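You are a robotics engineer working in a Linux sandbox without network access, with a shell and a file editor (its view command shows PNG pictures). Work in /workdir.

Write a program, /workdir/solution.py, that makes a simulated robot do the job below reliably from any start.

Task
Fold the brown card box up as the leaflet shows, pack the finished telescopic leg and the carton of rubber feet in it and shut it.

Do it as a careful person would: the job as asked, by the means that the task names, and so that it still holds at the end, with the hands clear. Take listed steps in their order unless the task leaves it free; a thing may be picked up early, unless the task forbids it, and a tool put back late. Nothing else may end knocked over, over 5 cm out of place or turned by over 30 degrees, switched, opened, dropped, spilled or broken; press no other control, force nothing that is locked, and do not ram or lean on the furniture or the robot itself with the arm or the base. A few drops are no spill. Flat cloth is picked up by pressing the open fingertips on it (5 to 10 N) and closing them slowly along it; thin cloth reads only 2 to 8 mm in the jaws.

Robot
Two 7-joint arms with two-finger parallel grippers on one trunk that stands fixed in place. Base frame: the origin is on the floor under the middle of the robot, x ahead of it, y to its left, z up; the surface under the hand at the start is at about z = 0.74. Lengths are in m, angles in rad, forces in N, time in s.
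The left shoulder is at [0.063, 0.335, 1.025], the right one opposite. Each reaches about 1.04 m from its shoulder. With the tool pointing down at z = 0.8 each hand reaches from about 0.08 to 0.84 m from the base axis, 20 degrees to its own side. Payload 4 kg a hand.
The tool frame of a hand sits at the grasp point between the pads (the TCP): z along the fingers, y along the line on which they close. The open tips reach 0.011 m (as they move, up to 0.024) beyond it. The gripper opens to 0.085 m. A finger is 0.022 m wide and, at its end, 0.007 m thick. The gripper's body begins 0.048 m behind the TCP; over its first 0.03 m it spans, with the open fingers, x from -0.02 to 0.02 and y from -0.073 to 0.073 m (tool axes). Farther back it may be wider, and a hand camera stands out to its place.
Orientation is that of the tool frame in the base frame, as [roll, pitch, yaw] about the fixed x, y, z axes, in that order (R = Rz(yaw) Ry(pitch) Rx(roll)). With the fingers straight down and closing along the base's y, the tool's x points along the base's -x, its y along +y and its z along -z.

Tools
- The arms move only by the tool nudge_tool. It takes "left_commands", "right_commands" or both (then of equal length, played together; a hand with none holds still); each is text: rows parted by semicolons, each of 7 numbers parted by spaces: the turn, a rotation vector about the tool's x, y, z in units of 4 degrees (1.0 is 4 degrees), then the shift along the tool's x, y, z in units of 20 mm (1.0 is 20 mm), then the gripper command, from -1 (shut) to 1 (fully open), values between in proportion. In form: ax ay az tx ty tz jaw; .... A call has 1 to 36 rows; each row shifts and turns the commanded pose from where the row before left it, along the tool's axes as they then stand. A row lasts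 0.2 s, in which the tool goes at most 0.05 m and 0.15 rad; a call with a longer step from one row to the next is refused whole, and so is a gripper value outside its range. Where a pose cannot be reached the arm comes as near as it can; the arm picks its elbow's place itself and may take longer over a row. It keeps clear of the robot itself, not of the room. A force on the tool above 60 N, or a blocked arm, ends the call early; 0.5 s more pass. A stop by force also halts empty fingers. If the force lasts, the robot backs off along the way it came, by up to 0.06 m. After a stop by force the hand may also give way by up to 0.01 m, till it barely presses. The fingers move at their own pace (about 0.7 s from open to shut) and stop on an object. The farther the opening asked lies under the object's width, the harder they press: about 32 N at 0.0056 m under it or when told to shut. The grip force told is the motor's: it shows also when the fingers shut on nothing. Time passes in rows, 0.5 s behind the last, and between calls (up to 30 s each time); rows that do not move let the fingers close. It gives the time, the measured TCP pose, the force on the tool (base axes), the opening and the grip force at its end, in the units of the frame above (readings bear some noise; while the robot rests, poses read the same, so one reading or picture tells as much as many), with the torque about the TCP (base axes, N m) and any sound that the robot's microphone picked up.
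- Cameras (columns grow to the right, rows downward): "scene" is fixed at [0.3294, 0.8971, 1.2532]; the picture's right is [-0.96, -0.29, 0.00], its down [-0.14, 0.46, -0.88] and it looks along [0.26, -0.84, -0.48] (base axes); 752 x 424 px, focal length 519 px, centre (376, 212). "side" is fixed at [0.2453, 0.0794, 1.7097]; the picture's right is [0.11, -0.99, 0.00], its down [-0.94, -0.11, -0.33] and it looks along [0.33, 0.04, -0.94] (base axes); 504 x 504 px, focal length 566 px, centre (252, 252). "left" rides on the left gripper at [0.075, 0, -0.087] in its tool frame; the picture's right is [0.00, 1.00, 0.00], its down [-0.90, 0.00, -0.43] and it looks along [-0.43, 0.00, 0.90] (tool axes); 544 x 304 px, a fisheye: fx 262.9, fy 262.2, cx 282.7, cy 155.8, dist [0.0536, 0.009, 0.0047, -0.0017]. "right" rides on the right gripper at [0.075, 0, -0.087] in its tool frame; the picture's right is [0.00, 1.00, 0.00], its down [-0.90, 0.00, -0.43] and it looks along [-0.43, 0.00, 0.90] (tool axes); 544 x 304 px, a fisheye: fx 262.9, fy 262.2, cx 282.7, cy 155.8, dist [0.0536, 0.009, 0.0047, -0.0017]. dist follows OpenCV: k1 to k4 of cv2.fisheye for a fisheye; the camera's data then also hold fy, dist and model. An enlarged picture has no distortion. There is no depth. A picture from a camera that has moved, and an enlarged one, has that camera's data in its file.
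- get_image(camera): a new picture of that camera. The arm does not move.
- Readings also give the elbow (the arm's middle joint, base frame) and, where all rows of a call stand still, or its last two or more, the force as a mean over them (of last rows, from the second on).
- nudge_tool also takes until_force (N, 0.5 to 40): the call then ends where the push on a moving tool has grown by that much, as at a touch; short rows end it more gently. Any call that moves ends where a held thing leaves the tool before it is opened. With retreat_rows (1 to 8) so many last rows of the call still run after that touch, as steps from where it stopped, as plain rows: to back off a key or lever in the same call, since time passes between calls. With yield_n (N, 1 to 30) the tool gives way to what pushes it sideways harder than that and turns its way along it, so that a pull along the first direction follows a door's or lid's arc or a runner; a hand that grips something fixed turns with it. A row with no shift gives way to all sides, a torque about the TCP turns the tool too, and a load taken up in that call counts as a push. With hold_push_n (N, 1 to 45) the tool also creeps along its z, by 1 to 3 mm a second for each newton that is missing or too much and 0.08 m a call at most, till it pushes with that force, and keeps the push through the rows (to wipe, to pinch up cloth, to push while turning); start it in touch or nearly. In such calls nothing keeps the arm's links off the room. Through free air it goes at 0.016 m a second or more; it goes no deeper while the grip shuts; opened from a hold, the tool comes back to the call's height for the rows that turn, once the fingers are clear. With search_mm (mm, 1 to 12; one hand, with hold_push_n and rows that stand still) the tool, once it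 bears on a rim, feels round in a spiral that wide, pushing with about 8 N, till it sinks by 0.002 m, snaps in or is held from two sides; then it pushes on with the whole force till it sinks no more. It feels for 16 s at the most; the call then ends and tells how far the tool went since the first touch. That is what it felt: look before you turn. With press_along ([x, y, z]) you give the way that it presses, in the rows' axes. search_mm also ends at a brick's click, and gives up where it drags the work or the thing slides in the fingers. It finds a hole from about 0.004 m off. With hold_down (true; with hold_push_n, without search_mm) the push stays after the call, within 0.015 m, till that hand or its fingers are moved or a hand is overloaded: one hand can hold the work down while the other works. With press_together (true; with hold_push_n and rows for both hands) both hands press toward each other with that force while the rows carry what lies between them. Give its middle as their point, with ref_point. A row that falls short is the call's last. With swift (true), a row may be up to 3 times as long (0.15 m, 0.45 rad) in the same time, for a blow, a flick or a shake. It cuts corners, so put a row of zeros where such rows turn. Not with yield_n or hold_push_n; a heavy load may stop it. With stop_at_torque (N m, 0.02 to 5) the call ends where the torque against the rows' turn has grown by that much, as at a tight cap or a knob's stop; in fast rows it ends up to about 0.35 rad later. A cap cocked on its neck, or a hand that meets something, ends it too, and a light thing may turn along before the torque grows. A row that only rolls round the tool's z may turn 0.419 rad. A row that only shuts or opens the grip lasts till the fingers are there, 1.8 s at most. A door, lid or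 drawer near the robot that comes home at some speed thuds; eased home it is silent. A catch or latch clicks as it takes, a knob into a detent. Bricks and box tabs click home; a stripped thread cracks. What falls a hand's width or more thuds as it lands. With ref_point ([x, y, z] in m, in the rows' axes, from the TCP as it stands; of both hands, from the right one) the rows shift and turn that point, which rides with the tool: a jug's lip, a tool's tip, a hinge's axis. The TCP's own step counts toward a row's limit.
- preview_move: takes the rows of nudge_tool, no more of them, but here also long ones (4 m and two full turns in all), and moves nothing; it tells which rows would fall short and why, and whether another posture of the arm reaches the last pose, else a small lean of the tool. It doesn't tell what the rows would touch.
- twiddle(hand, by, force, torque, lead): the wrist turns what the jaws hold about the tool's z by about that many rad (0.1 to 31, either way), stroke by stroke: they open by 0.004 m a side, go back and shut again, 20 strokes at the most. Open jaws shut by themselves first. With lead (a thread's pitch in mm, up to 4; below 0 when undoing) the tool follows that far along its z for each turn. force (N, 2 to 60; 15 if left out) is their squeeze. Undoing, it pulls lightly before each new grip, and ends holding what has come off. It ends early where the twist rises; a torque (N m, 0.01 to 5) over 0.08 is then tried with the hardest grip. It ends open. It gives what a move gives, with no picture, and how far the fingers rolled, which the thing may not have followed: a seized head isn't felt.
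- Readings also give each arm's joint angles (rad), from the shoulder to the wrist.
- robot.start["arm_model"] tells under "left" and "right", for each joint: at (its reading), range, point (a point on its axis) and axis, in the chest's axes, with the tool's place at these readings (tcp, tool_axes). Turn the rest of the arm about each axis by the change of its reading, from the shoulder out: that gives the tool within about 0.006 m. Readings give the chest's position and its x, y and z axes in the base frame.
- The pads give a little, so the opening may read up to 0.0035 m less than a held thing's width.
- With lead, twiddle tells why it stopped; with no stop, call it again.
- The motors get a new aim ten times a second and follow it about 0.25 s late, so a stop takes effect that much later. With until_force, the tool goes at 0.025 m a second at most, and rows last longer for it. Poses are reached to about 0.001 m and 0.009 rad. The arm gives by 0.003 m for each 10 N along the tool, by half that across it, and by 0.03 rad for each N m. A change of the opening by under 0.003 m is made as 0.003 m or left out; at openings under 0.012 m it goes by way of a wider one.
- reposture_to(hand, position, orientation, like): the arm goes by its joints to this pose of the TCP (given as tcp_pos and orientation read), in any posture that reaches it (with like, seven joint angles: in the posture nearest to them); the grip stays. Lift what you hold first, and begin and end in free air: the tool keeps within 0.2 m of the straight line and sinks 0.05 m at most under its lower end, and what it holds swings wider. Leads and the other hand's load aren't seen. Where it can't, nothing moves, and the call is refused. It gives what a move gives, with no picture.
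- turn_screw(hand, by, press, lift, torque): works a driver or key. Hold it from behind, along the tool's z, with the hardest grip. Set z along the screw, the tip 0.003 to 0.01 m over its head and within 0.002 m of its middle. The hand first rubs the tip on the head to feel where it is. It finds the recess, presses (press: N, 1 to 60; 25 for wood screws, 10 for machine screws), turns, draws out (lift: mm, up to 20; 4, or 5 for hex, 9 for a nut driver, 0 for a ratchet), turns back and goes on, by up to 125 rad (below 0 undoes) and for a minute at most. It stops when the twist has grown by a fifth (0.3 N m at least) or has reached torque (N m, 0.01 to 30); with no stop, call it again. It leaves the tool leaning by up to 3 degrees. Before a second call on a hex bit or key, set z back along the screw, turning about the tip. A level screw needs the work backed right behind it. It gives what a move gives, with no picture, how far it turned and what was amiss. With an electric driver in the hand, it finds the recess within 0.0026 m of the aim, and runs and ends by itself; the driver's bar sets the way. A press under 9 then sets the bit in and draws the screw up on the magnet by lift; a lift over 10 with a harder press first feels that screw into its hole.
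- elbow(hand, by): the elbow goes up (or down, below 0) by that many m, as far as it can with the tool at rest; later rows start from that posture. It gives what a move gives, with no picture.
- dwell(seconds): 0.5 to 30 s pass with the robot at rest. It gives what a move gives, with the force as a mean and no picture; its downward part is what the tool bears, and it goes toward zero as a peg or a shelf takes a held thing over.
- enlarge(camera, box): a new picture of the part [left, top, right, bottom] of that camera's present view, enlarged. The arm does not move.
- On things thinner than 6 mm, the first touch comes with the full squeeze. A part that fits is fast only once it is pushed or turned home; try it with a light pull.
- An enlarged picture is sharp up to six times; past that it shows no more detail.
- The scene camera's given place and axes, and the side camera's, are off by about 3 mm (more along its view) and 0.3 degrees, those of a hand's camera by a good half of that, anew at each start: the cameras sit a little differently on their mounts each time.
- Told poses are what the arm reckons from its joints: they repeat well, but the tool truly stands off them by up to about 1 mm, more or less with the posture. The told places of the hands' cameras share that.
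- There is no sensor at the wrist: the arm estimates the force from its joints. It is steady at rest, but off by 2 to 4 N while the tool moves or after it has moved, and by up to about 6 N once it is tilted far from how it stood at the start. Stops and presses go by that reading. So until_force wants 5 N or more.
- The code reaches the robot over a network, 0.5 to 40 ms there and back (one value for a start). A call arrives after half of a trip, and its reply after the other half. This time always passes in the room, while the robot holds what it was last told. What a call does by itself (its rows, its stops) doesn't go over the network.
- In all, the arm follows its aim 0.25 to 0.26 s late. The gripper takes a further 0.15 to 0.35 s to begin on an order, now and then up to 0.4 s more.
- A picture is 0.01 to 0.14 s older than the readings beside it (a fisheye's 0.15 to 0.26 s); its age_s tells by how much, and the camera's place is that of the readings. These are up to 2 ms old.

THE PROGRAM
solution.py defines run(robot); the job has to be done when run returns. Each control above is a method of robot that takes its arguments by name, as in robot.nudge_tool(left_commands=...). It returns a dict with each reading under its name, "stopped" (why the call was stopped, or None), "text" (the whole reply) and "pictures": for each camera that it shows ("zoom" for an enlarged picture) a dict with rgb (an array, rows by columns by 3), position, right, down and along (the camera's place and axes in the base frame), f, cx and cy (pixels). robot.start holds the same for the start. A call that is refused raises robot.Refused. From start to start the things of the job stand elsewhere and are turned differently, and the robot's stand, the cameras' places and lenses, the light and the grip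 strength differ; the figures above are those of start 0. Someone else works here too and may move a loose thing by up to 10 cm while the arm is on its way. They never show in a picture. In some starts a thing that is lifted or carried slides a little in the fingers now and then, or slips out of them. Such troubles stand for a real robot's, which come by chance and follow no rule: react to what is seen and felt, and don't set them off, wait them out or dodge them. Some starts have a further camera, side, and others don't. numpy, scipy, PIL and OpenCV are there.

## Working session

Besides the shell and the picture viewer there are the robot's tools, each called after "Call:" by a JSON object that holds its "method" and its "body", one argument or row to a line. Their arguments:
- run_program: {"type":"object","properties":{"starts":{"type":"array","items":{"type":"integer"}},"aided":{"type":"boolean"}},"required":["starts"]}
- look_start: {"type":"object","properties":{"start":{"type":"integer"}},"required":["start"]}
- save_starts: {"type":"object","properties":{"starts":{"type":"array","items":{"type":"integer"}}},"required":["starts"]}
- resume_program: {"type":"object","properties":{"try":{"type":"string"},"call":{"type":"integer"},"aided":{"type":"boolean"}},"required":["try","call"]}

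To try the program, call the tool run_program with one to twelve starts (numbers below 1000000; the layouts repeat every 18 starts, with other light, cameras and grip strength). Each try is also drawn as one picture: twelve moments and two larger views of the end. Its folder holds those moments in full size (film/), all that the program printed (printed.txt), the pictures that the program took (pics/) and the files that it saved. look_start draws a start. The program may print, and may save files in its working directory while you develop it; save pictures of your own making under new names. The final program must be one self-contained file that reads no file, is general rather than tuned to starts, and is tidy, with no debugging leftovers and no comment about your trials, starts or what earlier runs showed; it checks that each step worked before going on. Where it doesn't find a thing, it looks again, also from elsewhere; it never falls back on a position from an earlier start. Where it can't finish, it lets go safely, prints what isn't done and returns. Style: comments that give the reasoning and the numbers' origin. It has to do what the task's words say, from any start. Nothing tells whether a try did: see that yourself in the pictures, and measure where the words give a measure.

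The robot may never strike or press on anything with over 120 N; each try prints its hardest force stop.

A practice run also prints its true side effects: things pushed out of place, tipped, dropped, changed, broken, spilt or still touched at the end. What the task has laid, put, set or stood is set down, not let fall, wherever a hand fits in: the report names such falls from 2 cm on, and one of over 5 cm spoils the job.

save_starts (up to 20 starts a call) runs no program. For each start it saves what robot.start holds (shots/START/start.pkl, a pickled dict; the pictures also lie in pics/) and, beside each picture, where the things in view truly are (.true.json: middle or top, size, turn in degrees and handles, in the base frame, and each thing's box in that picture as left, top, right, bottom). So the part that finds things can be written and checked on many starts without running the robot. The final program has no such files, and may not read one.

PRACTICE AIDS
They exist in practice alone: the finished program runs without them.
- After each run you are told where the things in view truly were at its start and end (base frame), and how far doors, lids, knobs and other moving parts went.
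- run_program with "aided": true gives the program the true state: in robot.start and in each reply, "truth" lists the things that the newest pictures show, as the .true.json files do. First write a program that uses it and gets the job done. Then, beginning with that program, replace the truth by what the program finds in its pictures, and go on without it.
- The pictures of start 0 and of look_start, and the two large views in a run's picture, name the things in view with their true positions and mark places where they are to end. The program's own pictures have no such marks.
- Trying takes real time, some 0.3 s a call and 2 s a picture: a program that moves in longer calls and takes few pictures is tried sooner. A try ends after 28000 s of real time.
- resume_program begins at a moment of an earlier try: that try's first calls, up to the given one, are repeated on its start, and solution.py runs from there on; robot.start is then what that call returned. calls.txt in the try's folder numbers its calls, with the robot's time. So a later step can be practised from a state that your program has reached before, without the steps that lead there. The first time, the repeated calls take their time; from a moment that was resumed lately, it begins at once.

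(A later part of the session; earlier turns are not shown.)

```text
truly, at the end (base frame, m): brown card box middle [0.426, 0.192, 0.741], turned -52.0 degrees; finished telescopic leg middle [0.454, 0.216, 0.754], turned -51.0 degrees; brown card box inside top [0.428, 0.193, 0.743], turned -52.0 degrees; carton of rubber feet middle [0.421, 0.189, 0.754], turned -52.0 degrees; brown card box left back ear middle [0.435, 0.284, 0.768], turned to 89.5 degrees (shut 90.0, open 0.0); brown card box left lid wing middle [0.372, 0.267, 0.775], turned to 88.7 degrees (shut 90.0, open 0.0); brown card box wall top middle [0.377, 0.152, 0.795], turned to 83.0 degrees (shut 90.0, open 0.0); brown card box left side middle [0.367, 0.268, 0.768], turned to 90.0 degrees (shut 90.0, open 0.0); brown card box right lid wing middle [0.487, 0.122, 0.775], turned to 88.0 degrees (shut 90.0, open 0.0); brown card box right side middle [0.486, 0.116, 0.768], turned to 89.7 degrees (shut 90.0, open 0.0); brown card box lid flap middle [0.383, 0.158, 0.773], turned to 87.7 degrees (shut 90.0, open 0.0); brown card box front wall middle [0.374, 0.15, 0.768], turned to 89.5 degrees (shut 90.0, open 0.0); brown card box inner wall middle [0.38, 0.155, 0.769], turned to 96.2 degrees (shut 90.0, open 0.0); brown card box lid middle [0.432, 0.196, 0.795], turned to 92.0 degrees (shut 90.0, open 0.0); brown card box back wall middle [0.48, 0.234, 0.768], turned to 87.6 degrees (shut 90.0, open 0.0); brown card box right back ear middle [0.518, 0.178, 0.768], turned to 89.5 degrees (shut 90.0, open 0.0)
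truly, parts that move: brown card box left back ear turns from 90 (shut) to 0 (open) degrees: 0 at the start, -35.6 to 149.9 on the way, 89.5 at the end; brown card box left side turns from 90 (shut) to 0 (open) degrees: -0 at the start, -0 to 148.7 on the way, 90 at the end; brown card box back wall turns from 90 (shut) to 0 (open) degrees: -0 at the start, -0.4 to 90.5 on the way, 87.6 at the end; brown card box left lid wing turns from 90 (shut) to 0 (open) degrees: 0 at the start, -0.1 to 151.4 on the way, 88.7 at the end; brown card box lid turns from 90 (shut) to 0 (open) degrees: -0 at the start, -0.5 to 92 on the way, 92 at the end; brown card box right front ear turns from 90 (shut) to 0 (open) degrees: -0 at the start, -27.9 to 150.9 on the way, 89.6 at the end; brown card box left front ear turns from 90 (shut) to 0 (open) degrees: -0 at the start, -35.7 to 150 on the way, 89.6 at the end; brown card box front wall turns from 90 (shut) to 0 (open) degrees: -0 at the start, -0 to 90.7 on the way, 89.5 at the end
The box is folded, packed and shut.

start 127: the program ran to its end; ended at 980 s after 615 calls; force stops 0; side effects: none; picture: runs/081_start127/film.png
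truly, at the start (base frame, m): brown card box middle [0.38, 0.163, 0.741], turned -61.0 degrees; finished telescopic leg middle [0.449, -0.098, 0.76], turned 22.0 degrees; brown card box inside top [0.381, 0.164, 0.743], turned -61.0 degrees; carton of rubber feet middle [0.469, -0.157, 0.76], turned 22.0 degrees; order board middle [0.467, -0.126, 0.752], turned -68.0 degrees; brown card box back wall middle [0.461, 0.209, 0.741], turned to -0.0 degrees (shut 90.0, open 0.0); brown card box lid middle [0.538, 0.252, 0.741], turned to -0.0 degrees (shut 90.0, open 0.0); brown card box left lid wing middle [0.486, 0.351, 0.741], turned to 0.0 degrees (shut 90.0, open 0.0); brown card box left back ear middle [0.401, 0.316, 0.741], turned to 0.0 degrees (shut 90.0, open 0.0); brown card box lid flap middle [0.611, 0.293, 0.741], turned to 0.0 degrees (shut 90.0, open 0.0); brown card box left side middle [0.32, 0.271, 0.741], turned to 0.0 degrees (shut 90.0, open 0.0); brown card box right lid wing middle [0.595, 0.156, 0.741], turned to 0.0 degrees (shut 90.0, open 0.0); brown card box right back ear middle [0.521, 0.101, 0.741], turned to 0.0 degrees (shut 90.0, open 0.0); brown card box right side middle [0.44, 0.056, 0.741], turned to -0.0 degrees (shut 90.0, open 0.0); brown card box right front ear middle [0.359, 0.011, 0.741], turned to -0.0 degrees (shut 90.0, open 0.0); brown card box front wall middle [0.299, 0.118, 0.741], turned to -0.0 degrees (shut 90.0, open 0.0)
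truly, at the end (base frame, m): brown card box middle [0.429, 0.191, 0.741], turned -50.0 degrees; finished telescopic leg middle [0.467, 0.197, 0.775], turned -50.0 degrees; brown card box inside top [0.43, 0.193, 0.743], turned -50.0 degrees; carton of rubber feet middle [0.421, 0.184, 0.754], turned -51.0 degrees; brown card box lid middle [0.553, 0.294, 0.806], turned to -0.3 degrees (shut 90.0, open 0.0); brown card box lid flap middle [0.592, 0.326, 0.863], turned to 56.3 degrees (shut 90.0, open 0.0); brown card box right lid wing middle [0.606, 0.217, 0.824], turned to 87.0 degrees (shut 90.0, open 0.0); brown card box left lid wing middle [0.488, 0.36, 0.824], turned to 88.3 degrees (shut 90.0, open 0.0); brown card box right back ear middle [0.522, 0.181, 0.768], turned to 86.6 degrees (shut 90.0, open 0.0); brown card box back wall middle [0.497, 0.248, 0.757], turned to 34.5 degrees (shut 90.0, open 0.0); brown card box left back ear middle [0.436, 0.285, 0.768], turned to 86.2 degrees (shut 90.0, open 0.0); brown card box wall top middle [0.38, 0.151, 0.795], turned to 83.0 degrees (shut 90.0, open 0.0); brown card box right side middle [0.49, 0.117, 0.768], turned to 89.8 degrees (shut 90.0, open 0.0); brown card box left side middle [0.367, 0.266, 0.768], turned to 90.1 degrees (shut 90.0, open 0.0); brown card box inner wall middle [0.383, 0.153, 0.769], turned to 96.2 degrees (shut 90.0, open 0.0); brown card box front wall middle [0.377, 0.149, 0.768], turned to 89.5 degrees (shut 90.0, open 0.0)
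truly, parts that move: brown card box back wall turns from 90 (shut) to 0 (open) degrees: -0 at the start, -1.4 to 90.5 on the way, 34.5 at the end; brown card box lid turns from 90 (shut) to 0 (open) degrees: -0 at the start, -0.3 to 1 on the way, -0.3 at the end; brown card box left lid wing turns from 90 (shut) to 0 (open) degrees: 0 at the start, -0.1 to 151.1 on the way, 88.3 at the end; brown card box left back ear turns from 90 (shut) to 0 (open) degrees: 0 at the start, -38.4 to 148.6 on the way, 86.2 at the end; brown card box lid flap turns from 90 (shut) to 0 (open) degrees: 0 at the start, 0 to 98.6 on the way, 56.3 at the end; brown card box left side turns from 90 (shut) to 0 (open) degrees: 0 at the start, 0 to 149.4 on the way, 90.1 at the end; brown card box right lid wing turns from 90 (shut) to 0 (open) degrees: 0 at the start, 0 to 148.5 on the way, 87 at the end; brown card box right back ear turns from 90 (shut) to 0 (open) degrees: 0 at the start, -27.9 to 149.4 on the way, 86.6 at the end
leg and carton packed: not yet as it should be
leg and carton packed: out of reach
leg and carton packed: out of reach
leg and carton packed: out of reach
leg and carton packed: out of reach
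leg and carton packed: out of reach
leg and carton packed: out of reach
leg and carton packed: out of reach
Giving up: eight attempts did not work. Not done: leg and carton packed, lid shut.

start 128: the program ran to its end; ended at 901 s after 546 calls; force stops 0; side effects: none; picture: runs/081_start128/film.png
truly, at the start (base frame, m): brown card box middle [0.564, 0.173, 0.741], turned -9.0 degrees; finished telescopic leg middle [0.588, -0.169, 0.76], turned -26.0 degrees; brown card box inside top [0.565, 0.174, 0.743], turned -9.0 degrees; carton of rubber feet middle [0.557, -0.223, 0.76], turned -26.0 degrees; order board middle [0.579, -0.2, 0.752], turned -116.0 degrees; brown card box left side middle [0.443, 0.192, 0.741], turned to -0.0 degrees (shut 90.0, open 0.0); brown card box left back ear middle [0.458, 0.284, 0.741], turned to 0.0 degrees (shut 90.0, open 0.0); brown card box back wall middle [0.579, 0.265, 0.741], turned to -0.0 degrees (shut 90.0, open 0.0); brown card box left front ear middle [0.428, 0.101, 0.741], turned to -0.0 degrees (shut 90.0, open 0.0); brown card box front wall middle [0.55, 0.081, 0.741], turned to -0.0 degrees (shut 90.0, open 0.0); brown card box left lid wing middle [0.483, 0.372, 0.741], turned to 0.0 degrees (shut 90.0, open 0.0); brown card box lid middle [0.593, 0.352, 0.741], turned to -0.0 degrees (shut 90.0, open 0.0); brown card box wall top middle [0.545, 0.051, 0.741], turned to -0.0 degrees (shut 90.0, open 0.0); brown card box inner wall middle [0.54, 0.022, 0.741], turned to 0.0 degrees (shut 90.0, open 0.0); brown card box right side middle [0.686, 0.153, 0.741], turned to -0.0 degrees (shut 90.0, open 0.0); brown card box right back ear middle [0.701, 0.245, 0.741], turned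 to 0.0 degrees (shut 90.0, open 0.0)
truly, at the end (base frame, m): brown card box middle [0.427, 0.189, 0.741], turned -50.0 degrees; finished telescopic leg middle [0.456, 0.212, 0.754], turned -50.0 degrees; brown card box inside top [0.429, 0.19, 0.743], turned -50.0 degrees; carton of rubber feet middle [0.419, 0.182, 0.754], turned -50.0 degrees; brown card box left back ear middle [0.433, 0.281, 0.768], turned to 89.5 degrees (shut 90.0, open 0.0); brown card box left lid wing middle [0.371, 0.262, 0.776], turned to 88.0 degrees (shut 90.0, open 0.0); brown card box wall top middle [0.379, 0.148, 0.795], turned to 85.3 degrees (shut 90.0, open 0.0); brown card box left side middle [0.365, 0.263, 0.768], turned to 89.7 degrees (shut 90.0, open 0.0); brown card box right lid wing middle [0.49, 0.12, 0.776], turned to 88.0 degrees (shut 90.0, open 0.0); brown card box lid flap middle [0.385, 0.153, 0.775], turned to 88.3 degrees (shut 90.0, open 0.0); brown card box front wall middle [0.376, 0.146, 0.768], turned to 89.5 degrees (shut 90.0, open 0.0); brown card box right side middle [0.49, 0.114, 0.768], turned to 89.6 degrees (shut 90.0, open 0.0); brown card box inner wall middle [0.382, 0.15, 0.769], turned to 93.9 degrees (shut 90.0, open 0.0); brown card box lid middle [0.433, 0.193, 0.796], turned to 91.3 degrees (shut 90.0, open 0.0); brown card box back wall middle [0.479, 0.232, 0.768], turned to 87.5 degrees (shut 90.0, open 0.0); brown card box right back ear middle [0.519, 0.178, 0.768], turned to 89.5 degrees (shut 90.0, open 0.0)
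truly, parts that move: brown card box left side turns from 90 (shut) to 0 (open) degrees: -0 at the start, -0 to 147.3 on the way, 89.7 at the end; brown card box left back ear turns from 90 (shut) to 0 (open) degrees: 0 at the start, -29.6 to 149.5 on the way, 89.5 at the end; brown card box back wall turns from 90 (shut) to 0 (open) degrees: -0 at the start, -1 to 90.5 on the way, 87.5 at the end; brown card box left front ear turns from 90 (shut) to 0 (open) degrees: -0 at the start, -29.6 to 146.7 on the way, 89.6 at the end; brown card box front wall turns from 90 (shut) to 0 (open) degrees: -0 at the start, -0 to 90.8 on the way, 89.5 at the end; brown card box left lid wing turns from 90 (shut) to 0 (open) degrees: 0 at the start, -0.1 to 149.3 on the way, 88 at the end; brown card box lid turns from 90 (shut) to 0 (open) degrees: -0 at the start, -0.7 to 91.3 on the way, 91.3 at the end; brown card box wall top turns from 90 (shut) to 0 (open) degrees: -0 at the start, -6.2 to 98.2 on the way, 85.3 at the end
The box is folded, packed and shut.

start 129: the program ran to its end; ended at 849 s after 509 calls; force stops 0; side effects: none; picture: runs/081_start129/film.png
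truly, at the start (base frame, m): brown card box middle [0.427, 0.155, 0.741], turned -84.0 degrees; finished telescopic leg middle [0.339, -0.197, 0.76], turned 91.0 degrees; brown card box inside top [0.429, 0.155, 0.743], turned -84.0 degrees; carton of rubber feet middle [0.401, -0.2, 0.76], turned 91.0 degrees; order board middle [0.371, -0.19, 0.752], turned 1.0 degrees; brown card box left back ear middle [0.506, 0.287, 0.741], turned to 0.0 degrees (shut 90.0, open 0.0); brown card box back wall middle [0.52, 0.164, 0.741], turned to -0.0 degrees (shut 90.0, open 0.0); brown card box left side middle [0.414, 0.277, 0.741], turned to 0.0 degrees (shut 90.0, open 0.0); brown card box left lid wing middle [0.599, 0.285, 0.741], turned to 0.0 degrees (shut 90.0, open 0.0); brown card box lid middle [0.607, 0.173, 0.741], turned to -0.0 degrees (shut 90.0, open 0.0); brown card box left front ear middle [0.322, 0.267, 0.741], turned to -0.0 degrees (shut 90.0, open 0.0); brown card box front wall middle [0.334, 0.145, 0.741], turned to -0.0 degrees (shut 90.0, open 0.0); brown card box right back ear middle [0.532, 0.042, 0.741], turned to 0.0 degrees (shut 90.0, open 0.0); brown card box lid flap middle [0.69, 0.182, 0.741], turned to 0.0 degrees (shut 90.0, open 0.0); brown card box right side middle [0.44, 0.032, 0.741], turned to 0.0 degrees (shut 90.0, open 0.0); brown card box wall top middle [0.305, 0.142, 0.741], turned to -0.0 degrees (shut 90.0, open 0.0)
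truly, at the end (base frame, m): brown card box middle [0.427, 0.189, 0.741], turned -50.0 degrees; finished telescopic leg middle [0.455, 0.213, 0.754], turned 130.0 degrees; brown card box inside top [0.428, 0.19, 0.743], turned -50.0 degrees; carton of rubber feet middle [0.421, 0.185, 0.754], turned 130.0 degrees; brown card box left back ear middle [0.432, 0.282, 0.768], turned to 89.5 degrees (shut 90.0, open 0.0); brown card box left lid wing middle [0.37, 0.262, 0.777], turned to 88.1 degrees (shut 90.0, open 0.0); brown card box wall top middle [0.378, 0.148, 0.795], turned to 90.1 degrees (shut 90.0, open 0.0); brown card box left side middle [0.364, 0.263, 0.768], turned to 89.9 degrees (shut 90.0, open 0.0); brown card box right lid wing middle [0.489, 0.121, 0.777], turned to 88.0 degrees (shut 90.0, open 0.0); brown card box lid flap middle [0.385, 0.154, 0.776], turned to 88.6 degrees (shut 90.0, open 0.0); brown card box front wall middle [0.376, 0.146, 0.768], turned to 89.5 degrees (shut 90.0, open 0.0); brown card box right side middle [0.489, 0.116, 0.768], turned to 89.8 degrees (shut 90.0, open 0.0); brown card box inner wall middle [0.381, 0.151, 0.768], turned to 89.1 degrees (shut 90.0, open 0.0); brown card box lid middle [0.432, 0.194, 0.796], turned to 90.9 degrees (shut 90.0, open 0.0); brown card box back wall middle [0.479, 0.233, 0.768], turned to 87.5 degrees (shut 90.0, open 0.0); brown card box right back ear middle [0.519, 0.179, 0.768], turned to 89.5 degrees (shut 90.0, open 0.0)
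truly, parts that move: brown card box left back ear turns from 90 (shut) to 0 (open) degrees: 0 at the start, -35.5 to 148.9 on the way, 89.5 at the end; brown card box back wall turns from 90 (shut) to 0 (open) degrees: -0 at the start, -1.6 to 90.5 on the way, 87.5 at the end; brown card box left side turns from 90 (shut) to 0 (open) degrees: 0 at the start, -0.1 to 148.7 on the way, 89.9 at the end; brown card box left lid wing turns from 90 (shut) to 0 (open) degrees: 0 at the start, -0.1 to 148.8 on the way, 88.1 at the end; brown card box lid turns from 90 (shut) to 0 (open) degrees: -0 at the start, -0.5 to 90.9 on the way, 90.9 at the end; brown card box left front ear turns from 90 (shut) to 0 (open) degrees: -0 at the start, -35.6 to 150.8 on the way, 89.6 at the end; brown card box front wall turns from 90 (shut) to 0 (open) degrees: -0 at the start, -0 to 90.7 on the way, 89.5 at the end; brown card box right back ear turns from 90 (shut) to 0 (open) degrees: 0 at the start, -27.9 to 151.3 on the way, 89.5 at the end
The box is folded, packed and shut.

start 130: the program ran to its end; ended at 854 s after 510 calls; force stops 0; side effects: none; picture: runs/081_start130/film.png
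truly, at the start (base frame, m): brown card box middle [0.415, 0.147, 0.741], turned -67.0 degrees; finished telescopic leg middle [0.424, -0.157, 0.76], turned 75.0 degrees; brown card box inside top [0.417, 0.148, 0.743], turned -67.0 degrees; carton of rubber feet middle [0.483, -0.177, 0.76], turned 75.0 degrees; brown card box left back ear middle [0.452, 0.296, 0.741], turned to 0.0 degrees (shut 90.0, open 0.0); brown card box back wall middle [0.501, 0.183, 0.741], turned to -0.0 degrees (shut 90.0, open 0.0); order board middle [0.457, -0.159, 0.752], turned -15.0 degrees; brown card box left lid wing middle [0.541, 0.321, 0.741], turned to 0.0 degrees (shut 90.0, open 0.0); brown card box lid middle [0.582, 0.217, 0.741], turned to -0.0 degrees (shut 90.0, open 0.0); brown card box left side middle [0.367, 0.26, 0.741], turned to 0.0 degrees (shut 90.0, open 0.0); brown card box lid flap middle [0.659, 0.25, 0.741], turned to 0.0 degrees (shut 90.0, open 0.0); brown card box right front ear middle [0.378, -0.002, 0.741], turned to -0.0 degrees (shut 90.0, open 0.0); brown card box right back ear middle [0.548, 0.07, 0.741], turned to 0.0 degrees (shut 90.0, open 0.0); brown card box right lid wing middle [0.628, 0.116, 0.741], turned to 0.0 degrees (shut 90.0, open 0.0); brown card box right side middle [0.463, 0.033, 0.741], turned to 0.0 degrees (shut 90.0, open 0.0); brown card box left front ear middle [0.282, 0.224, 0.741], turned to -0.0 degrees (shut 90.0, open 0.0)
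truly, at the end (base frame, m): brown card box middle [0.409, 0.189, 0.741], turned -50.0 degrees; finished telescopic leg middle [0.435, 0.214, 0.754], turned 130.0 degrees; brown card box inside top [0.41, 0.19, 0.743], turned -50.0 degrees; carton of rubber feet middle [0.401, 0.184, 0.754], turned 129.0 degrees; brown card box left back ear middle [0.415, 0.281, 0.768], turned to 89.5 degrees (shut 90.0, open 0.0); brown card box left lid wing middle [0.352, 0.263, 0.775], turned to 88.1 degrees (shut 90.0, open 0.0); brown card box wall top middle [0.36, 0.149, 0.795], turned to 85.1 degrees (shut 90.0, open 0.0); brown card box left side middle [0.347, 0.263, 0.768], turned to 90.0 degrees (shut 90.0, open 0.0); brown card box right lid wing middle [0.471, 0.12, 0.775], turned to 88.0 degrees (shut 90.0, open 0.0); brown card box front wall middle [0.357, 0.146, 0.768], turned to 89.5 degrees (shut 90.0, open 0.0); brown card box lid flap middle [0.366, 0.154, 0.773], turned to 87.7 degrees (shut 90.0, open 0.0); brown card box right side middle [0.47, 0.115, 0.768], turned to 89.8 degrees (shut 90.0, open 0.0); brown card box inner wall middle [0.363, 0.151, 0.769], turned to 94.1 degrees (shut 90.0, open 0.0); brown card box lid middle [0.414, 0.194, 0.795], turned to 91.9 degrees (shut 90.0, open 0.0); brown card box back wall middle [0.461, 0.232, 0.768], turned to 87.6 degrees (shut 90.0, open 0.0); order board middle [0.458, -0.16, 0.752], turned -15.0 degrees
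truly, parts that move: brown card box left back ear turns from 90 (shut) to 0 (open) degrees: 0 at the start, -37 to 149 on the way, 89.5 at the end; brown card box back wall turns from 90 (shut) to 0 (open) degrees: -0 at the start, -1.3 to 90.8 on the way, 87.6 at the end; brown card box left lid wing turns from 90 (shut) to 0 (open) degrees: 0 at the start, -0.1 to 148.1 on the way, 88.1 at the end; brown card box lid turns from 90 (shut) to 0 (open) degrees: -0 at the start, -0.6 to 91.9 on the way, 91.9 at the end; brown card box left side turns from 90 (shut) to 0 (open) degrees: 0 at the start, 0 to 149 on the way, 90 at the end; brown card box lid flap turns from 90 (shut) to 0 (open) degrees: 0 at the start, 0 to 107 on the way, 87.7 at the end; brown card box right front ear turns from 90 (shut) to 0 (open) degrees: -0 at the start, -27.9 to 149.7 on the way, 89.6 at the end; brown card box right back ear turns from 90 (shut) to 0 (open) degrees: 0 at the start, -27.9 to 149.7 on the way, 89.5 at the end
The box is folded, packed and shut.

start 131: the program ran to its end; ended at 843 s after 509 calls; force stops 0; side effects: none; picture: runs/081_start131/film.png
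truly, at the start (base frame, m): brown card box middle [0.401, 0.141, 0.741], turned -90.0 degrees; finished telescopic leg middle [0.399, -0.071, 0.76], turned 1.0 degrees; brown card box inside top [0.403, 0.141, 0.743], turned -90.0 degrees; carton of rubber feet middle [0.397, -0.133, 0.76], turned 1.0 degrees; order board middle [0.406, -0.103, 0.752], turned -89.0 degrees; brown card box right back ear middle [0.493, 0.017, 0.741], turned to 0.0 degrees (shut 90.0, open 0.0); brown card box right lid wing middle [0.585, 0.028, 0.741], turned to 0.0 degrees (shut 90.0, open 0.0); brown card box left back ear middle [0.494, 0.263, 0.741], turned to 0.0 degrees (shut 90.0, open 0.0); brown card box right side middle [0.401, 0.017, 0.741], turned to 0.0 degrees (shut 90.0, open 0.0); brown card box back wall middle [0.495, 0.14, 0.741], turned to -0.0 degrees (shut 90.0, open 0.0); brown card box left lid wing middle [0.586, 0.251, 0.741], turned to 0.0 degrees (shut 90.0, open 0.0); brown card box left side middle [0.402, 0.264, 0.741], turned to 0.0 degrees (shut 90.0, open 0.0); brown card box lid middle [0.583, 0.14, 0.741], turned to -0.0 degrees (shut 90.0, open 0.0); brown card box right front ear middle [0.308, 0.018, 0.741], turned to -0.0 degrees (shut 90.0, open 0.0); brown card box left front ear middle [0.309, 0.264, 0.741], turned to -0.0 degrees (shut 90.0, open 0.0); brown card box lid flap middle [0.666, 0.139, 0.741], turned to 0.0 degrees (shut 90.0, open 0.0)
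truly, at the end (base frame, m): brown card box middle [0.423, 0.189, 0.741], turned -51.0 degrees; finished telescopic leg middle [0.453, 0.214, 0.754], turned -51.0 degrees; brown card box inside top [0.424, 0.19, 0.743], turned -51.0 degrees; carton of rubber feet middle [0.415, 0.183, 0.754], turned -51.0 degrees; brown card box left back ear middle [0.429, 0.282, 0.768], turned to 89.5 degrees (shut 90.0, open 0.0); brown card box left lid wing middle [0.367, 0.263, 0.776], turned to 88.0 degrees (shut 90.0, open 0.0); brown card box wall top middle [0.373, 0.149, 0.795], turned to 86.5 degrees (shut 90.0, open 0.0); brown card box left side middle [0.361, 0.264, 0.768], turned to 89.8 degrees (shut 90.0, open 0.0); brown card box right lid wing middle [0.484, 0.12, 0.776], turned to 87.9 degrees (shut 90.0, open 0.0); brown card box lid flap middle [0.38, 0.154, 0.774], turned to 88.0 degrees (shut 90.0, open 0.0); brown card box right side middle [0.484, 0.115, 0.768], turned to 89.2 degrees (shut 90.0, open 0.0); brown card box front wall middle [0.371, 0.147, 0.768], turned to 89.5 degrees (shut 90.0, open 0.0); brown card box inner wall middle [0.376, 0.151, 0.769], turned to 92.7 degrees (shut 90.0, open 0.0); order board middle [0.406, -0.103, 0.752], turned -89.0 degrees; brown card box lid middle [0.428, 0.194, 0.795], turned to 91.6 degrees (shut 90.0, open 0.0); brown card box back wall middle [0.475, 0.232, 0.768], turned to 87.5 degrees (shut 90.0, open 0.0)
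truly, parts that move: brown card box right back ear turns from 90 (shut) to 0 (open) degrees: 0 at the start, -33.9 to 149.5 on the way, 89.4 at the end; brown card box right lid wing turns from 90 (shut) to 0 (open) degrees: 0 at the start, 0 to 148.2 on the way, 87.9 at the end; brown card box left back ear turns from 90 (shut) to 0 (open) degrees: 0 at the start, -42 to 148.8 on the way, 89.5 at the end; brown card box right side turns from 90 (shut) to 0 (open) degrees: 0 at the start, -0.1 to 148.3 on the way, 89.2 at the end; brown card box back wall turns from 90 (shut) to 0 (open) degrees: -0 at the start, -0.2 to 90.6 on the way, 87.5 at the end; brown card box left lid wing turns from 90 (shut) to 0 (open) degrees: 0 at the start, -0.1 to 150 on the way, 88 at the end; brown card box left side turns from 90 (shut) to 0 (open) degrees: 0 at the start, 0 to 150.3 on the way, 89.8 at the end; brown card box lid turns from 90 (shut) to 0 (open) degrees: -0 at the start, -0.5 to 91.6 on the way, 91.6 at the end
The box is folded, packed and shut.

start 132: the program ran to its end; ended at 943 s after 579 calls; force stops 0; side effects: none; picture: runs/081_start132/film.png
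truly, at the start (base frame, m): brown card box middle [0.397, 0.184, 0.741], turned -109.0 degrees; finished telescopic leg middle [0.432, -0.084, 0.76], turned 37.0 degrees; brown card box inside top [0.398, 0.184, 0.743], turned -109.0 degrees; carton of rubber feet middle [0.465, -0.136, 0.76], turned 37.0 degrees; brown card box left back ear middle [0.525, 0.269, 0.741], turned to 0.0 degrees (shut 90.0, open 0.0); brown card box left side middle [0.437, 0.3, 0.741], turned to 0.0 degrees (shut 90.0, open 0.0); brown card box back wall middle [0.485, 0.153, 0.741], turned to -0.0 degrees (shut 90.0, open 0.0); brown card box left lid wing middle [0.607, 0.228, 0.741], turned to 0.0 degrees (shut 90.0, open 0.0); brown card box lid middle [0.568, 0.124, 0.741], turned to -0.0 degrees (shut 90.0, open 0.0); brown card box left front ear middle [0.35, 0.331, 0.741], turned to -0.0 degrees (shut 90.0, open 0.0); brown card box front wall middle [0.309, 0.215, 0.741], turned to -0.0 degrees (shut 90.0, open 0.0); brown card box wall top middle [0.28, 0.225, 0.741], turned to -0.0 degrees (shut 90.0, open 0.0); brown card box right back ear middle [0.443, 0.037, 0.741], turned to 0.0 degrees (shut 90.0, open 0.0); order board middle [0.455, -0.106, 0.752], turned -53.0 degrees; brown card box lid flap middle [0.646, 0.096, 0.741], turned to 0.0 degrees (shut 90.0, open 0.0); brown card box right side middle [0.356, 0.068, 0.741], turned to 0.0 degrees (shut 90.0, open 0.0)
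truly, at the end (base frame, m): brown card box middle [0.416, 0.198, 0.741], turned -50.0 degrees; finished telescopic leg middle [0.444, 0.224, 0.754], turned -50.0 degrees; brown card box inside top [0.417, 0.199, 0.743], turned -50.0 degrees; carton of rubber feet middle [0.406, 0.19, 0.754], turned -51.0 degrees; brown card box left back ear middle [0.422, 0.29, 0.768], turned to 89.5 degrees (shut 90.0, open 0.0); brown card box left lid wing middle [0.36, 0.272, 0.775], turned to 88.0 degrees (shut 90.0, open 0.0); brown card box wall top middle [0.367, 0.157, 0.795], turned to 87.7 degrees (shut 90.0, open 0.0); brown card box left side middle [0.354, 0.272, 0.768], turned to 89.7 degrees (shut 90.0, open 0.0); brown card box right lid wing middle [0.478, 0.129, 0.775], turned to 88.0 degrees (shut 90.0, open 0.0); brown card box right side middle [0.478, 0.123, 0.768], turned to 89.6 degrees (shut 90.0, open 0.0); brown card box front wall middle [0.365, 0.155, 0.768], turned to 89.5 degrees (shut 90.0, open 0.0); brown card box lid flap middle [0.374, 0.163, 0.773], turned to 87.7 degrees (shut 90.0, open 0.0); brown card box inner wall middle [0.37, 0.16, 0.769], turned to 91.6 degrees (shut 90.0, open 0.0); brown card box lid middle [0.422, 0.202, 0.795], turned to 91.9 degrees (shut 90.0, open 0.0); brown card box back wall middle [0.468, 0.241, 0.768], turned to 87.6 degrees (shut 90.0, open 0.0); order board middle [0.455, -0.105, 0.752], turned -54.0 degrees
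truly, parts that move: brown card box left back ear turns from 90 (shut) to 0 (open) degrees: 0 at the start, -47.9 to 152 on the way, 89.5 at the end; brown card box left side turns from 90 (shut) to 0 (open) degrees: 0 at the start, 0 to 151.8 on the way, 89.7 at the end; brown card box back wall turns from 90 (shut) to 0 (open) degrees: -0 at the start, -0.9 to 90.6 on the way, 87.6 at the end; brown card box left lid wing turns from 90 (shut) to 0 (open) degrees: 0 at the start, -0.1 to 150.5 on the way, 88 at the end; brown card box lid turns from 90 (shut) to 0 (open) degrees: -0 at the start, -0.4 to 91.9 on the way, 91.9 at the end; brown card box left front ear turns from 90 (shut) to 0 (open) degrees: -0 at the start, -48 to 151.2 on the way, 89.6 at the end; brown card box front wall turns from 90 (shut) to 0 (open) degrees: -0 at the start, -0 to 90.5 on the way, 89.5 at the end; brown card box wall top turns from 90 (shut) to 0 (open) degrees: -0 at the start, -7 to 98.3 on the way, 87.7 at the end
leg and carton packed: the leg has met something above the floor
The box is folded, packed and shut.

start 133: the program ran to its end; ended at 886 s after 548 calls; force stops 0; side effects: none; picture: runs/081_start133/film.png
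truly, at the start (base frame, m): brown card box middle [0.394, 0.157, 0.741], turned -30.0 degrees; finished telescopic leg middle [0.385, -0.185, 0.76], turned -99.0 degrees; brown card box inside top [0.395, 0.158, 0.743], turned -30.0 degrees; carton of rubber feet middle [0.324, -0.172, 0.76], turned -99.0 degrees; brown card box back wall middle [0.441, 0.237, 0.741], turned to -0.0 degrees (shut 90.0, open 0.0); brown card box lid middle [0.485, 0.314, 0.741], turned to -0.0 degrees (shut 90.0, open 0.0); brown card box right back ear middle [0.547, 0.175, 0.741], turned to 0.0 degrees (shut 90.0, open 0.0); brown card box right lid wing middle [0.583, 0.261, 0.741], turned to 0.0 degrees (shut 90.0, open 0.0); brown card box lid flap middle [0.526, 0.386, 0.741], turned to 0.0 degrees (shut 90.0, open 0.0); brown card box right side middle [0.501, 0.095, 0.741], turned to -0.0 degrees (shut 90.0, open 0.0); brown card box left lid wing middle [0.389, 0.372, 0.741], turned to 0.0 degrees (shut 90.0, open 0.0); brown card box left back ear middle [0.334, 0.298, 0.741], turned to 0.0 degrees (shut 90.0, open 0.0); order board middle [0.352, -0.186, 0.752], turned 171.0 degrees; brown card box left side middle [0.287, 0.218, 0.741], turned to -0.0 degrees (shut 90.0, open 0.0); brown card box front wall middle [0.348, 0.076, 0.741], turned to -0.0 degrees (shut 90.0, open 0.0); brown card box right front ear middle [0.455, 0.015, 0.741], turned to -0.0 degrees (shut 90.0, open 0.0)
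truly, at the end (base frame, m): brown card box middle [0.384, 0.19, 0.741], turned -50.0 degrees; finished telescopic leg middle [0.412, 0.215, 0.754], turned -50.0 degrees; brown card box inside top [0.385, 0.191, 0.743], turned -50.0 degrees; carton of rubber feet middle [0.377, 0.185, 0.754], turned -49.0 degrees; brown card box left back ear middle [0.389, 0.283, 0.768], turned to 89.5 degrees (shut 90.0, open 0.0); brown card box left lid wing middle [0.327, 0.264, 0.776], turned to 88.1 degrees (shut 90.0, open 0.0); brown card box wall top middle [0.335, 0.149, 0.795], turned to 85.8 degrees (shut 90.0, open 0.0); brown card box left side middle [0.322, 0.264, 0.768], turned to 89.9 degrees (shut 90.0, open 0.0); brown card box right lid wing middle [0.446, 0.122, 0.776], turned to 88.0 degrees (shut 90.0, open 0.0); brown card box lid flap middle [0.341, 0.155, 0.776], turned to 88.5 degrees (shut 90.0, open 0.0); brown card box front wall middle [0.332, 0.147, 0.768], turned to 89.5 degrees (shut 90.0, open 0.0); brown card box right side middle [0.446, 0.116, 0.768], turned to 89.6 degrees (shut 90.0, open 0.0); brown card box inner wall middle [0.338, 0.152, 0.769], turned to 93.4 degrees (shut 90.0, open 0.0); brown card box lid middle [0.389, 0.195, 0.796], turned to 91.0 degrees (shut 90.0, open 0.0); brown card box back wall middle [0.436, 0.234, 0.768], turned to 87.5 degrees (shut 90.0, open 0.0); brown card box right back ear middle [0.476, 0.179, 0.768], turned to 89.5 degrees (shut 90.0, open 0.0)
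truly, parts that move: brown card box back wall turns from 90 (shut) to 0 (open) degrees: -0 at the start, -1.1 to 90.5 on the way, 87.5 at the end; brown card box lid turns from 90 (shut) to 0 (open) degrees: -0 at the start, -0.5 to 91 on the way, 91 at the end; brown card box right back ear turns from 90 (shut) to 0 (open) degrees: 0 at the start, -27.6 to 149.3 on the way, 89.5 at the end; brown card box right lid wing turns from 90 (shut) to 0 (open) degrees: 0 at the start, 0 to 147.5 on the way, 88 at the end; brown card box lid flap turns from 90 (shut) to 0 (open) degrees: 0 at the start, 0 to 107.9 on the way, 88.5 at the end; brown card box right side turns from 90 (shut) to 0 (open) degrees: -0 at the start, -0 to 146.2 on the way, 89.6 at the end; brown card box left lid wing turns from 90 (shut) to 0 (open) degrees: 0 at the start, -0.1 to 149.6 on the way, 88.1 at the end; brown card box left back ear turns from 90 (shut) to 0 (open) degrees: 0 at the start, -40.6 to 149.8 on the way, 89.5 at the end
The box is folded, packed and shut.

start 134: the program ran to its end; ended at 934 s after 589 calls; force stops 0; side effects: none; picture: runs/081_start134/film.png
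truly, at the start (base frame, m): brown card box middle [0.463, 0.151, 0.741], turned -81.0 degrees; finished telescopic leg middle [0.431, -0.074, 0.76], turned 3.0 degrees; brown card box inside top [0.465, 0.151, 0.743], turned -81.0 degrees; carton of rubber feet middle [0.43, -0.136, 0.76], turned 3.0 degrees; brown card box left side middle [0.444, 0.272, 0.741], turned to 0.0 degrees (shut 90.0, open 0.0); brown card box left back ear middle [0.536, 0.286, 0.741], turned to 0.0 degrees (shut 90.0, open 0.0); brown card box left front ear middle [0.353, 0.258, 0.741], turned to -0.0 degrees (shut 90.0, open 0.0); order board middle [0.439, -0.105, 0.752], turned -87.0 degrees; brown card box back wall middle [0.555, 0.165, 0.741], turned to -0.0 degrees (shut 90.0, open 0.0); brown card box left lid wing middle [0.628, 0.289, 0.741], turned to 0.0 degrees (shut 90.0, open 0.0); brown card box front wall middle [0.371, 0.136, 0.741], turned to -0.0 degrees (shut 90.0, open 0.0); brown card box wall top middle [0.341, 0.132, 0.741], turned to -0.0 degrees (shut 90.0, open 0.0); brown card box right front ear middle [0.39, 0.015, 0.741], turned to -0.0 degrees (shut 90.0, open 0.0); brown card box lid middle [0.642, 0.178, 0.741], turned to -0.0 degrees (shut 90.0, open 0.0); brown card box right side middle [0.482, 0.029, 0.741], turned to 0.0 degrees (shut 90.0, open 0.0); brown card box inner wall middle [0.312, 0.127, 0.741], turned to -0.0 degrees (shut 90.0, open 0.0)
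truly, at the end (base frame, m): brown card box middle [0.43, 0.191, 0.741], turned -50.0 degrees; finished telescopic leg middle [0.47, 0.198, 0.775], turned -50.0 degrees; brown card box inside top [0.431, 0.192, 0.743], turned -50.0 degrees; carton of rubber feet middle [0.423, 0.184, 0.754], turned -50.0 degrees; brown card box lid middle [0.554, 0.293, 0.807], turned to -0.4 degrees (shut 90.0, open 0.0); brown card box lid flap middle [0.593, 0.326, 0.863], turned to 55.5 degrees (shut 90.0, open 0.0); brown card box right lid wing middle [0.607, 0.216, 0.825], turned to 88.0 degrees (shut 90.0, open 0.0); brown card box left lid wing middle [0.488, 0.359, 0.825], turned to 87.8 degrees (shut 90.0, open 0.0); brown card box back wall middle [0.498, 0.247, 0.757], turned to 34.9 degrees (shut 90.0, open 0.0); brown card box right back ear middle [0.523, 0.18, 0.768], turned to 86.4 degrees (shut 90.0, open 0.0); brown card box left back ear middle [0.437, 0.284, 0.768], turned to 86.5 degrees (shut 90.0, open 0.0); brown card box wall top middle [0.381, 0.15, 0.795], turned to 84.2 degrees (shut 90.0, open 0.0); brown card box right side middle [0.492, 0.116, 0.768], turned to 89.7 degrees (shut 90.0, open 0.0); brown card box left side middle [0.369, 0.265, 0.768], turned to 90.0 degrees (shut 90.0, open 0.0); brown card box inner wall middle [0.384, 0.153, 0.769], turned to 95.0 degrees (shut 90.0, open 0.0); brown card box front wall middle [0.379, 0.148, 0.768], turned to 89.5 degrees (shut 90.0, open 0.0)
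truly, parts that move: brown card box left side turns from 90 (shut) to 0 (open) degrees: 0 at the start, 0 to 149.7 on the way, 90 at the end; brown card box left back ear turns from 90 (shut) to 0 (open) degrees: 0 at the start, -39.5 to 149.1 on the way, 86.5 at the end; brown card box left front ear turns from 90 (shut) to 0 (open) degrees: -0 at the start, -39.6 to 150.7 on the way, 89.6 at the end; brown card box back wall turns from 90 (shut) to 0 (open) degrees: -0 at the start, -1.1 to 90.7 on the way, 34.9 at the end; brown card box left lid wing turns from 90 (shut) to 0 (open) degrees: 0 at the start, -0.1 to 149.7 on the way, 87.8 at the end; brown card box front wall turns from 90 (shut) to 0 (open) degrees: -0 at the start, -0 to 90.6 on the way, 89.5 at the end; brown card box wall top turns from 90 (shut) to 0 (open) degrees: -0 at the start, -6.3 to 98.4 on the way, 84.2 at the end; brown card box right front ear turns from 90 (shut) to 0 (open) degrees: -0 at the start, -27.9 to 150.2 on the way, 89.6 at the end
leg and carton packed: not yet as it should be
leg and carton packed: out of reach
leg and carton packed: out of reach
leg and carton packed: out of reach
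leg and carton packed: out of reach
leg and carton packed: out of reach
leg and carton packed: out of reach
leg and carton packed: out of reach
Giving up: eight attempts did not work. Not done: leg and carton packed, lid shut.

start 135: the program ran to its end; ended at 860 s after 506 calls; force stops 0; side effects: none; picture: runs/081_start135/film.png
truly, at the start (base frame, m): brown card box middle [0.395, 0.182, 0.741], turned -107.0 degrees; finished telescopic leg middle [0.283, -0.127, 0.76], turned 113.0 degrees; brown card box inside top [0.396, 0.181, 0.743], turned -107.0 degrees; carton of rubber feet middle [0.342, -0.106, 0.76], turned 113.0 degrees; brown card box left side middle [0.431, 0.299, 0.741], turned to 0.0 degrees (shut 90.0, open 0.0); brown card box left back ear middle [0.519, 0.272, 0.741], turned to 0.0 degrees (shut 90.0, open 0.0); brown card box left front ear middle [0.342, 0.327, 0.741], turned to -0.0 degrees (shut 90.0, open 0.0); brown card box back wall middle [0.484, 0.154, 0.741], turned to -0.0 degrees (shut 90.0, open 0.0); order board middle [0.31, -0.109, 0.752], turned 23.0 degrees; brown card box left lid wing middle [0.604, 0.234, 0.741], turned to 0.0 degrees (shut 90.0, open 0.0); brown card box right lid wing middle [0.538, 0.021, 0.741], turned to 0.0 degrees (shut 90.0, open 0.0); brown card box front wall middle [0.305, 0.209, 0.741], turned to -0.0 degrees (shut 90.0, open 0.0); brown card box lid middle [0.568, 0.128, 0.741], turned to -0.0 degrees (shut 90.0, open 0.0); brown card box right back ear middle [0.447, 0.037, 0.741], turned to 0.0 degrees (shut 90.0, open 0.0); brown card box wall top middle [0.277, 0.218, 0.741], turned to -0.0 degrees (shut 90.0, open 0.0); brown card box inner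 wall middle [0.249, 0.227, 0.741], turned to -0.0 degrees (shut 90.0, open 0.0)
truly, at the end (base frame, m): brown card box middle [0.398, 0.193, 0.741], turned -50.0 degrees; finished telescopic leg middle [0.424, 0.217, 0.754], turned 130.0 degrees; brown card box inside top [0.399, 0.194, 0.743], turned -50.0 degrees; carton of rubber feet middle [0.39, 0.186, 0.754], turned 130.0 degrees; brown card box left back ear middle [0.403, 0.286, 0.768], turned to 89.5 degrees (shut 90.0, open 0.0); brown card box left lid wing middle [0.341, 0.267, 0.776], turned to 88.1 degrees (shut 90.0, open 0.0); brown card box wall top middle [0.349, 0.152, 0.795], turned to 86.8 degrees (shut 90.0, open 0.0); brown card box left side middle [0.336, 0.267, 0.768], turned to 89.9 degrees (shut 90.0, open 0.0); brown card box right lid wing middle [0.46, 0.125, 0.776], turned to 88.0 degrees (shut 90.0, open 0.0); brown card box lid flap middle [0.356, 0.158, 0.775], turned to 88.5 degrees (shut 90.0, open 0.0); brown card box front wall middle [0.347, 0.15, 0.768], turned to 89.5 degrees (shut 90.0, open 0.0); brown card box right side middle [0.46, 0.119, 0.768], turned to 89.5 degrees (shut 90.0, open 0.0); brown card box inner wall middle [0.352, 0.155, 0.769], turned to 92.4 degrees (shut 90.0, open 0.0); brown card box lid middle [0.403, 0.198, 0.796], turned to 91.1 degrees (shut 90.0, open 0.0); order board middle [0.31, -0.109, 0.752], turned 23.0 degrees; brown card box back wall middle [0.45, 0.237, 0.768], turned to 87.5 degrees (shut 90.0, open 0.0)
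truly, parts that move: brown card box left side turns from 90 (shut) to 0 (open) degrees: 0 at the start, 0 to 149.2 on the way, 89.9 at the end; brown card box left back ear turns from 90 (shut) to 0 (open) degrees: 0 at the start, -37.5 to 150 on the way, 89.5 at the end; brown card box left front ear turns from 90 (shut) to 0 (open) degrees: -0 at the start, -37.6 to 149.9 on the way, 89.6 at the end; brown card box back wall turns from 90 (shut) to 0 (open) degrees: -0 at the start, -0.3 to 90.6 on the way, 87.5 at the end; brown card box left lid wing turns from 90 (shut) to 0 (open) degrees: 0 at the start, -0.1 to 149.1 on the way, 88.1 at the end; brown card box right lid wing turns from 90 (shut) to 0 (open) degrees: 0 at the start, 0 to 149.3 on the way, 88 at the end; brown card box front wall turns from 90 (shut) to 0 (open) degrees: -0 at the start, -0 to 90.6 on the way, 89.5 at the end; brown card box lid turns from 90 (shut) to 0 (open) degrees: -0 at the start, -0.5 to 91.1 on the way, 91.1 at the end
The box is folded, packed and shut.
```

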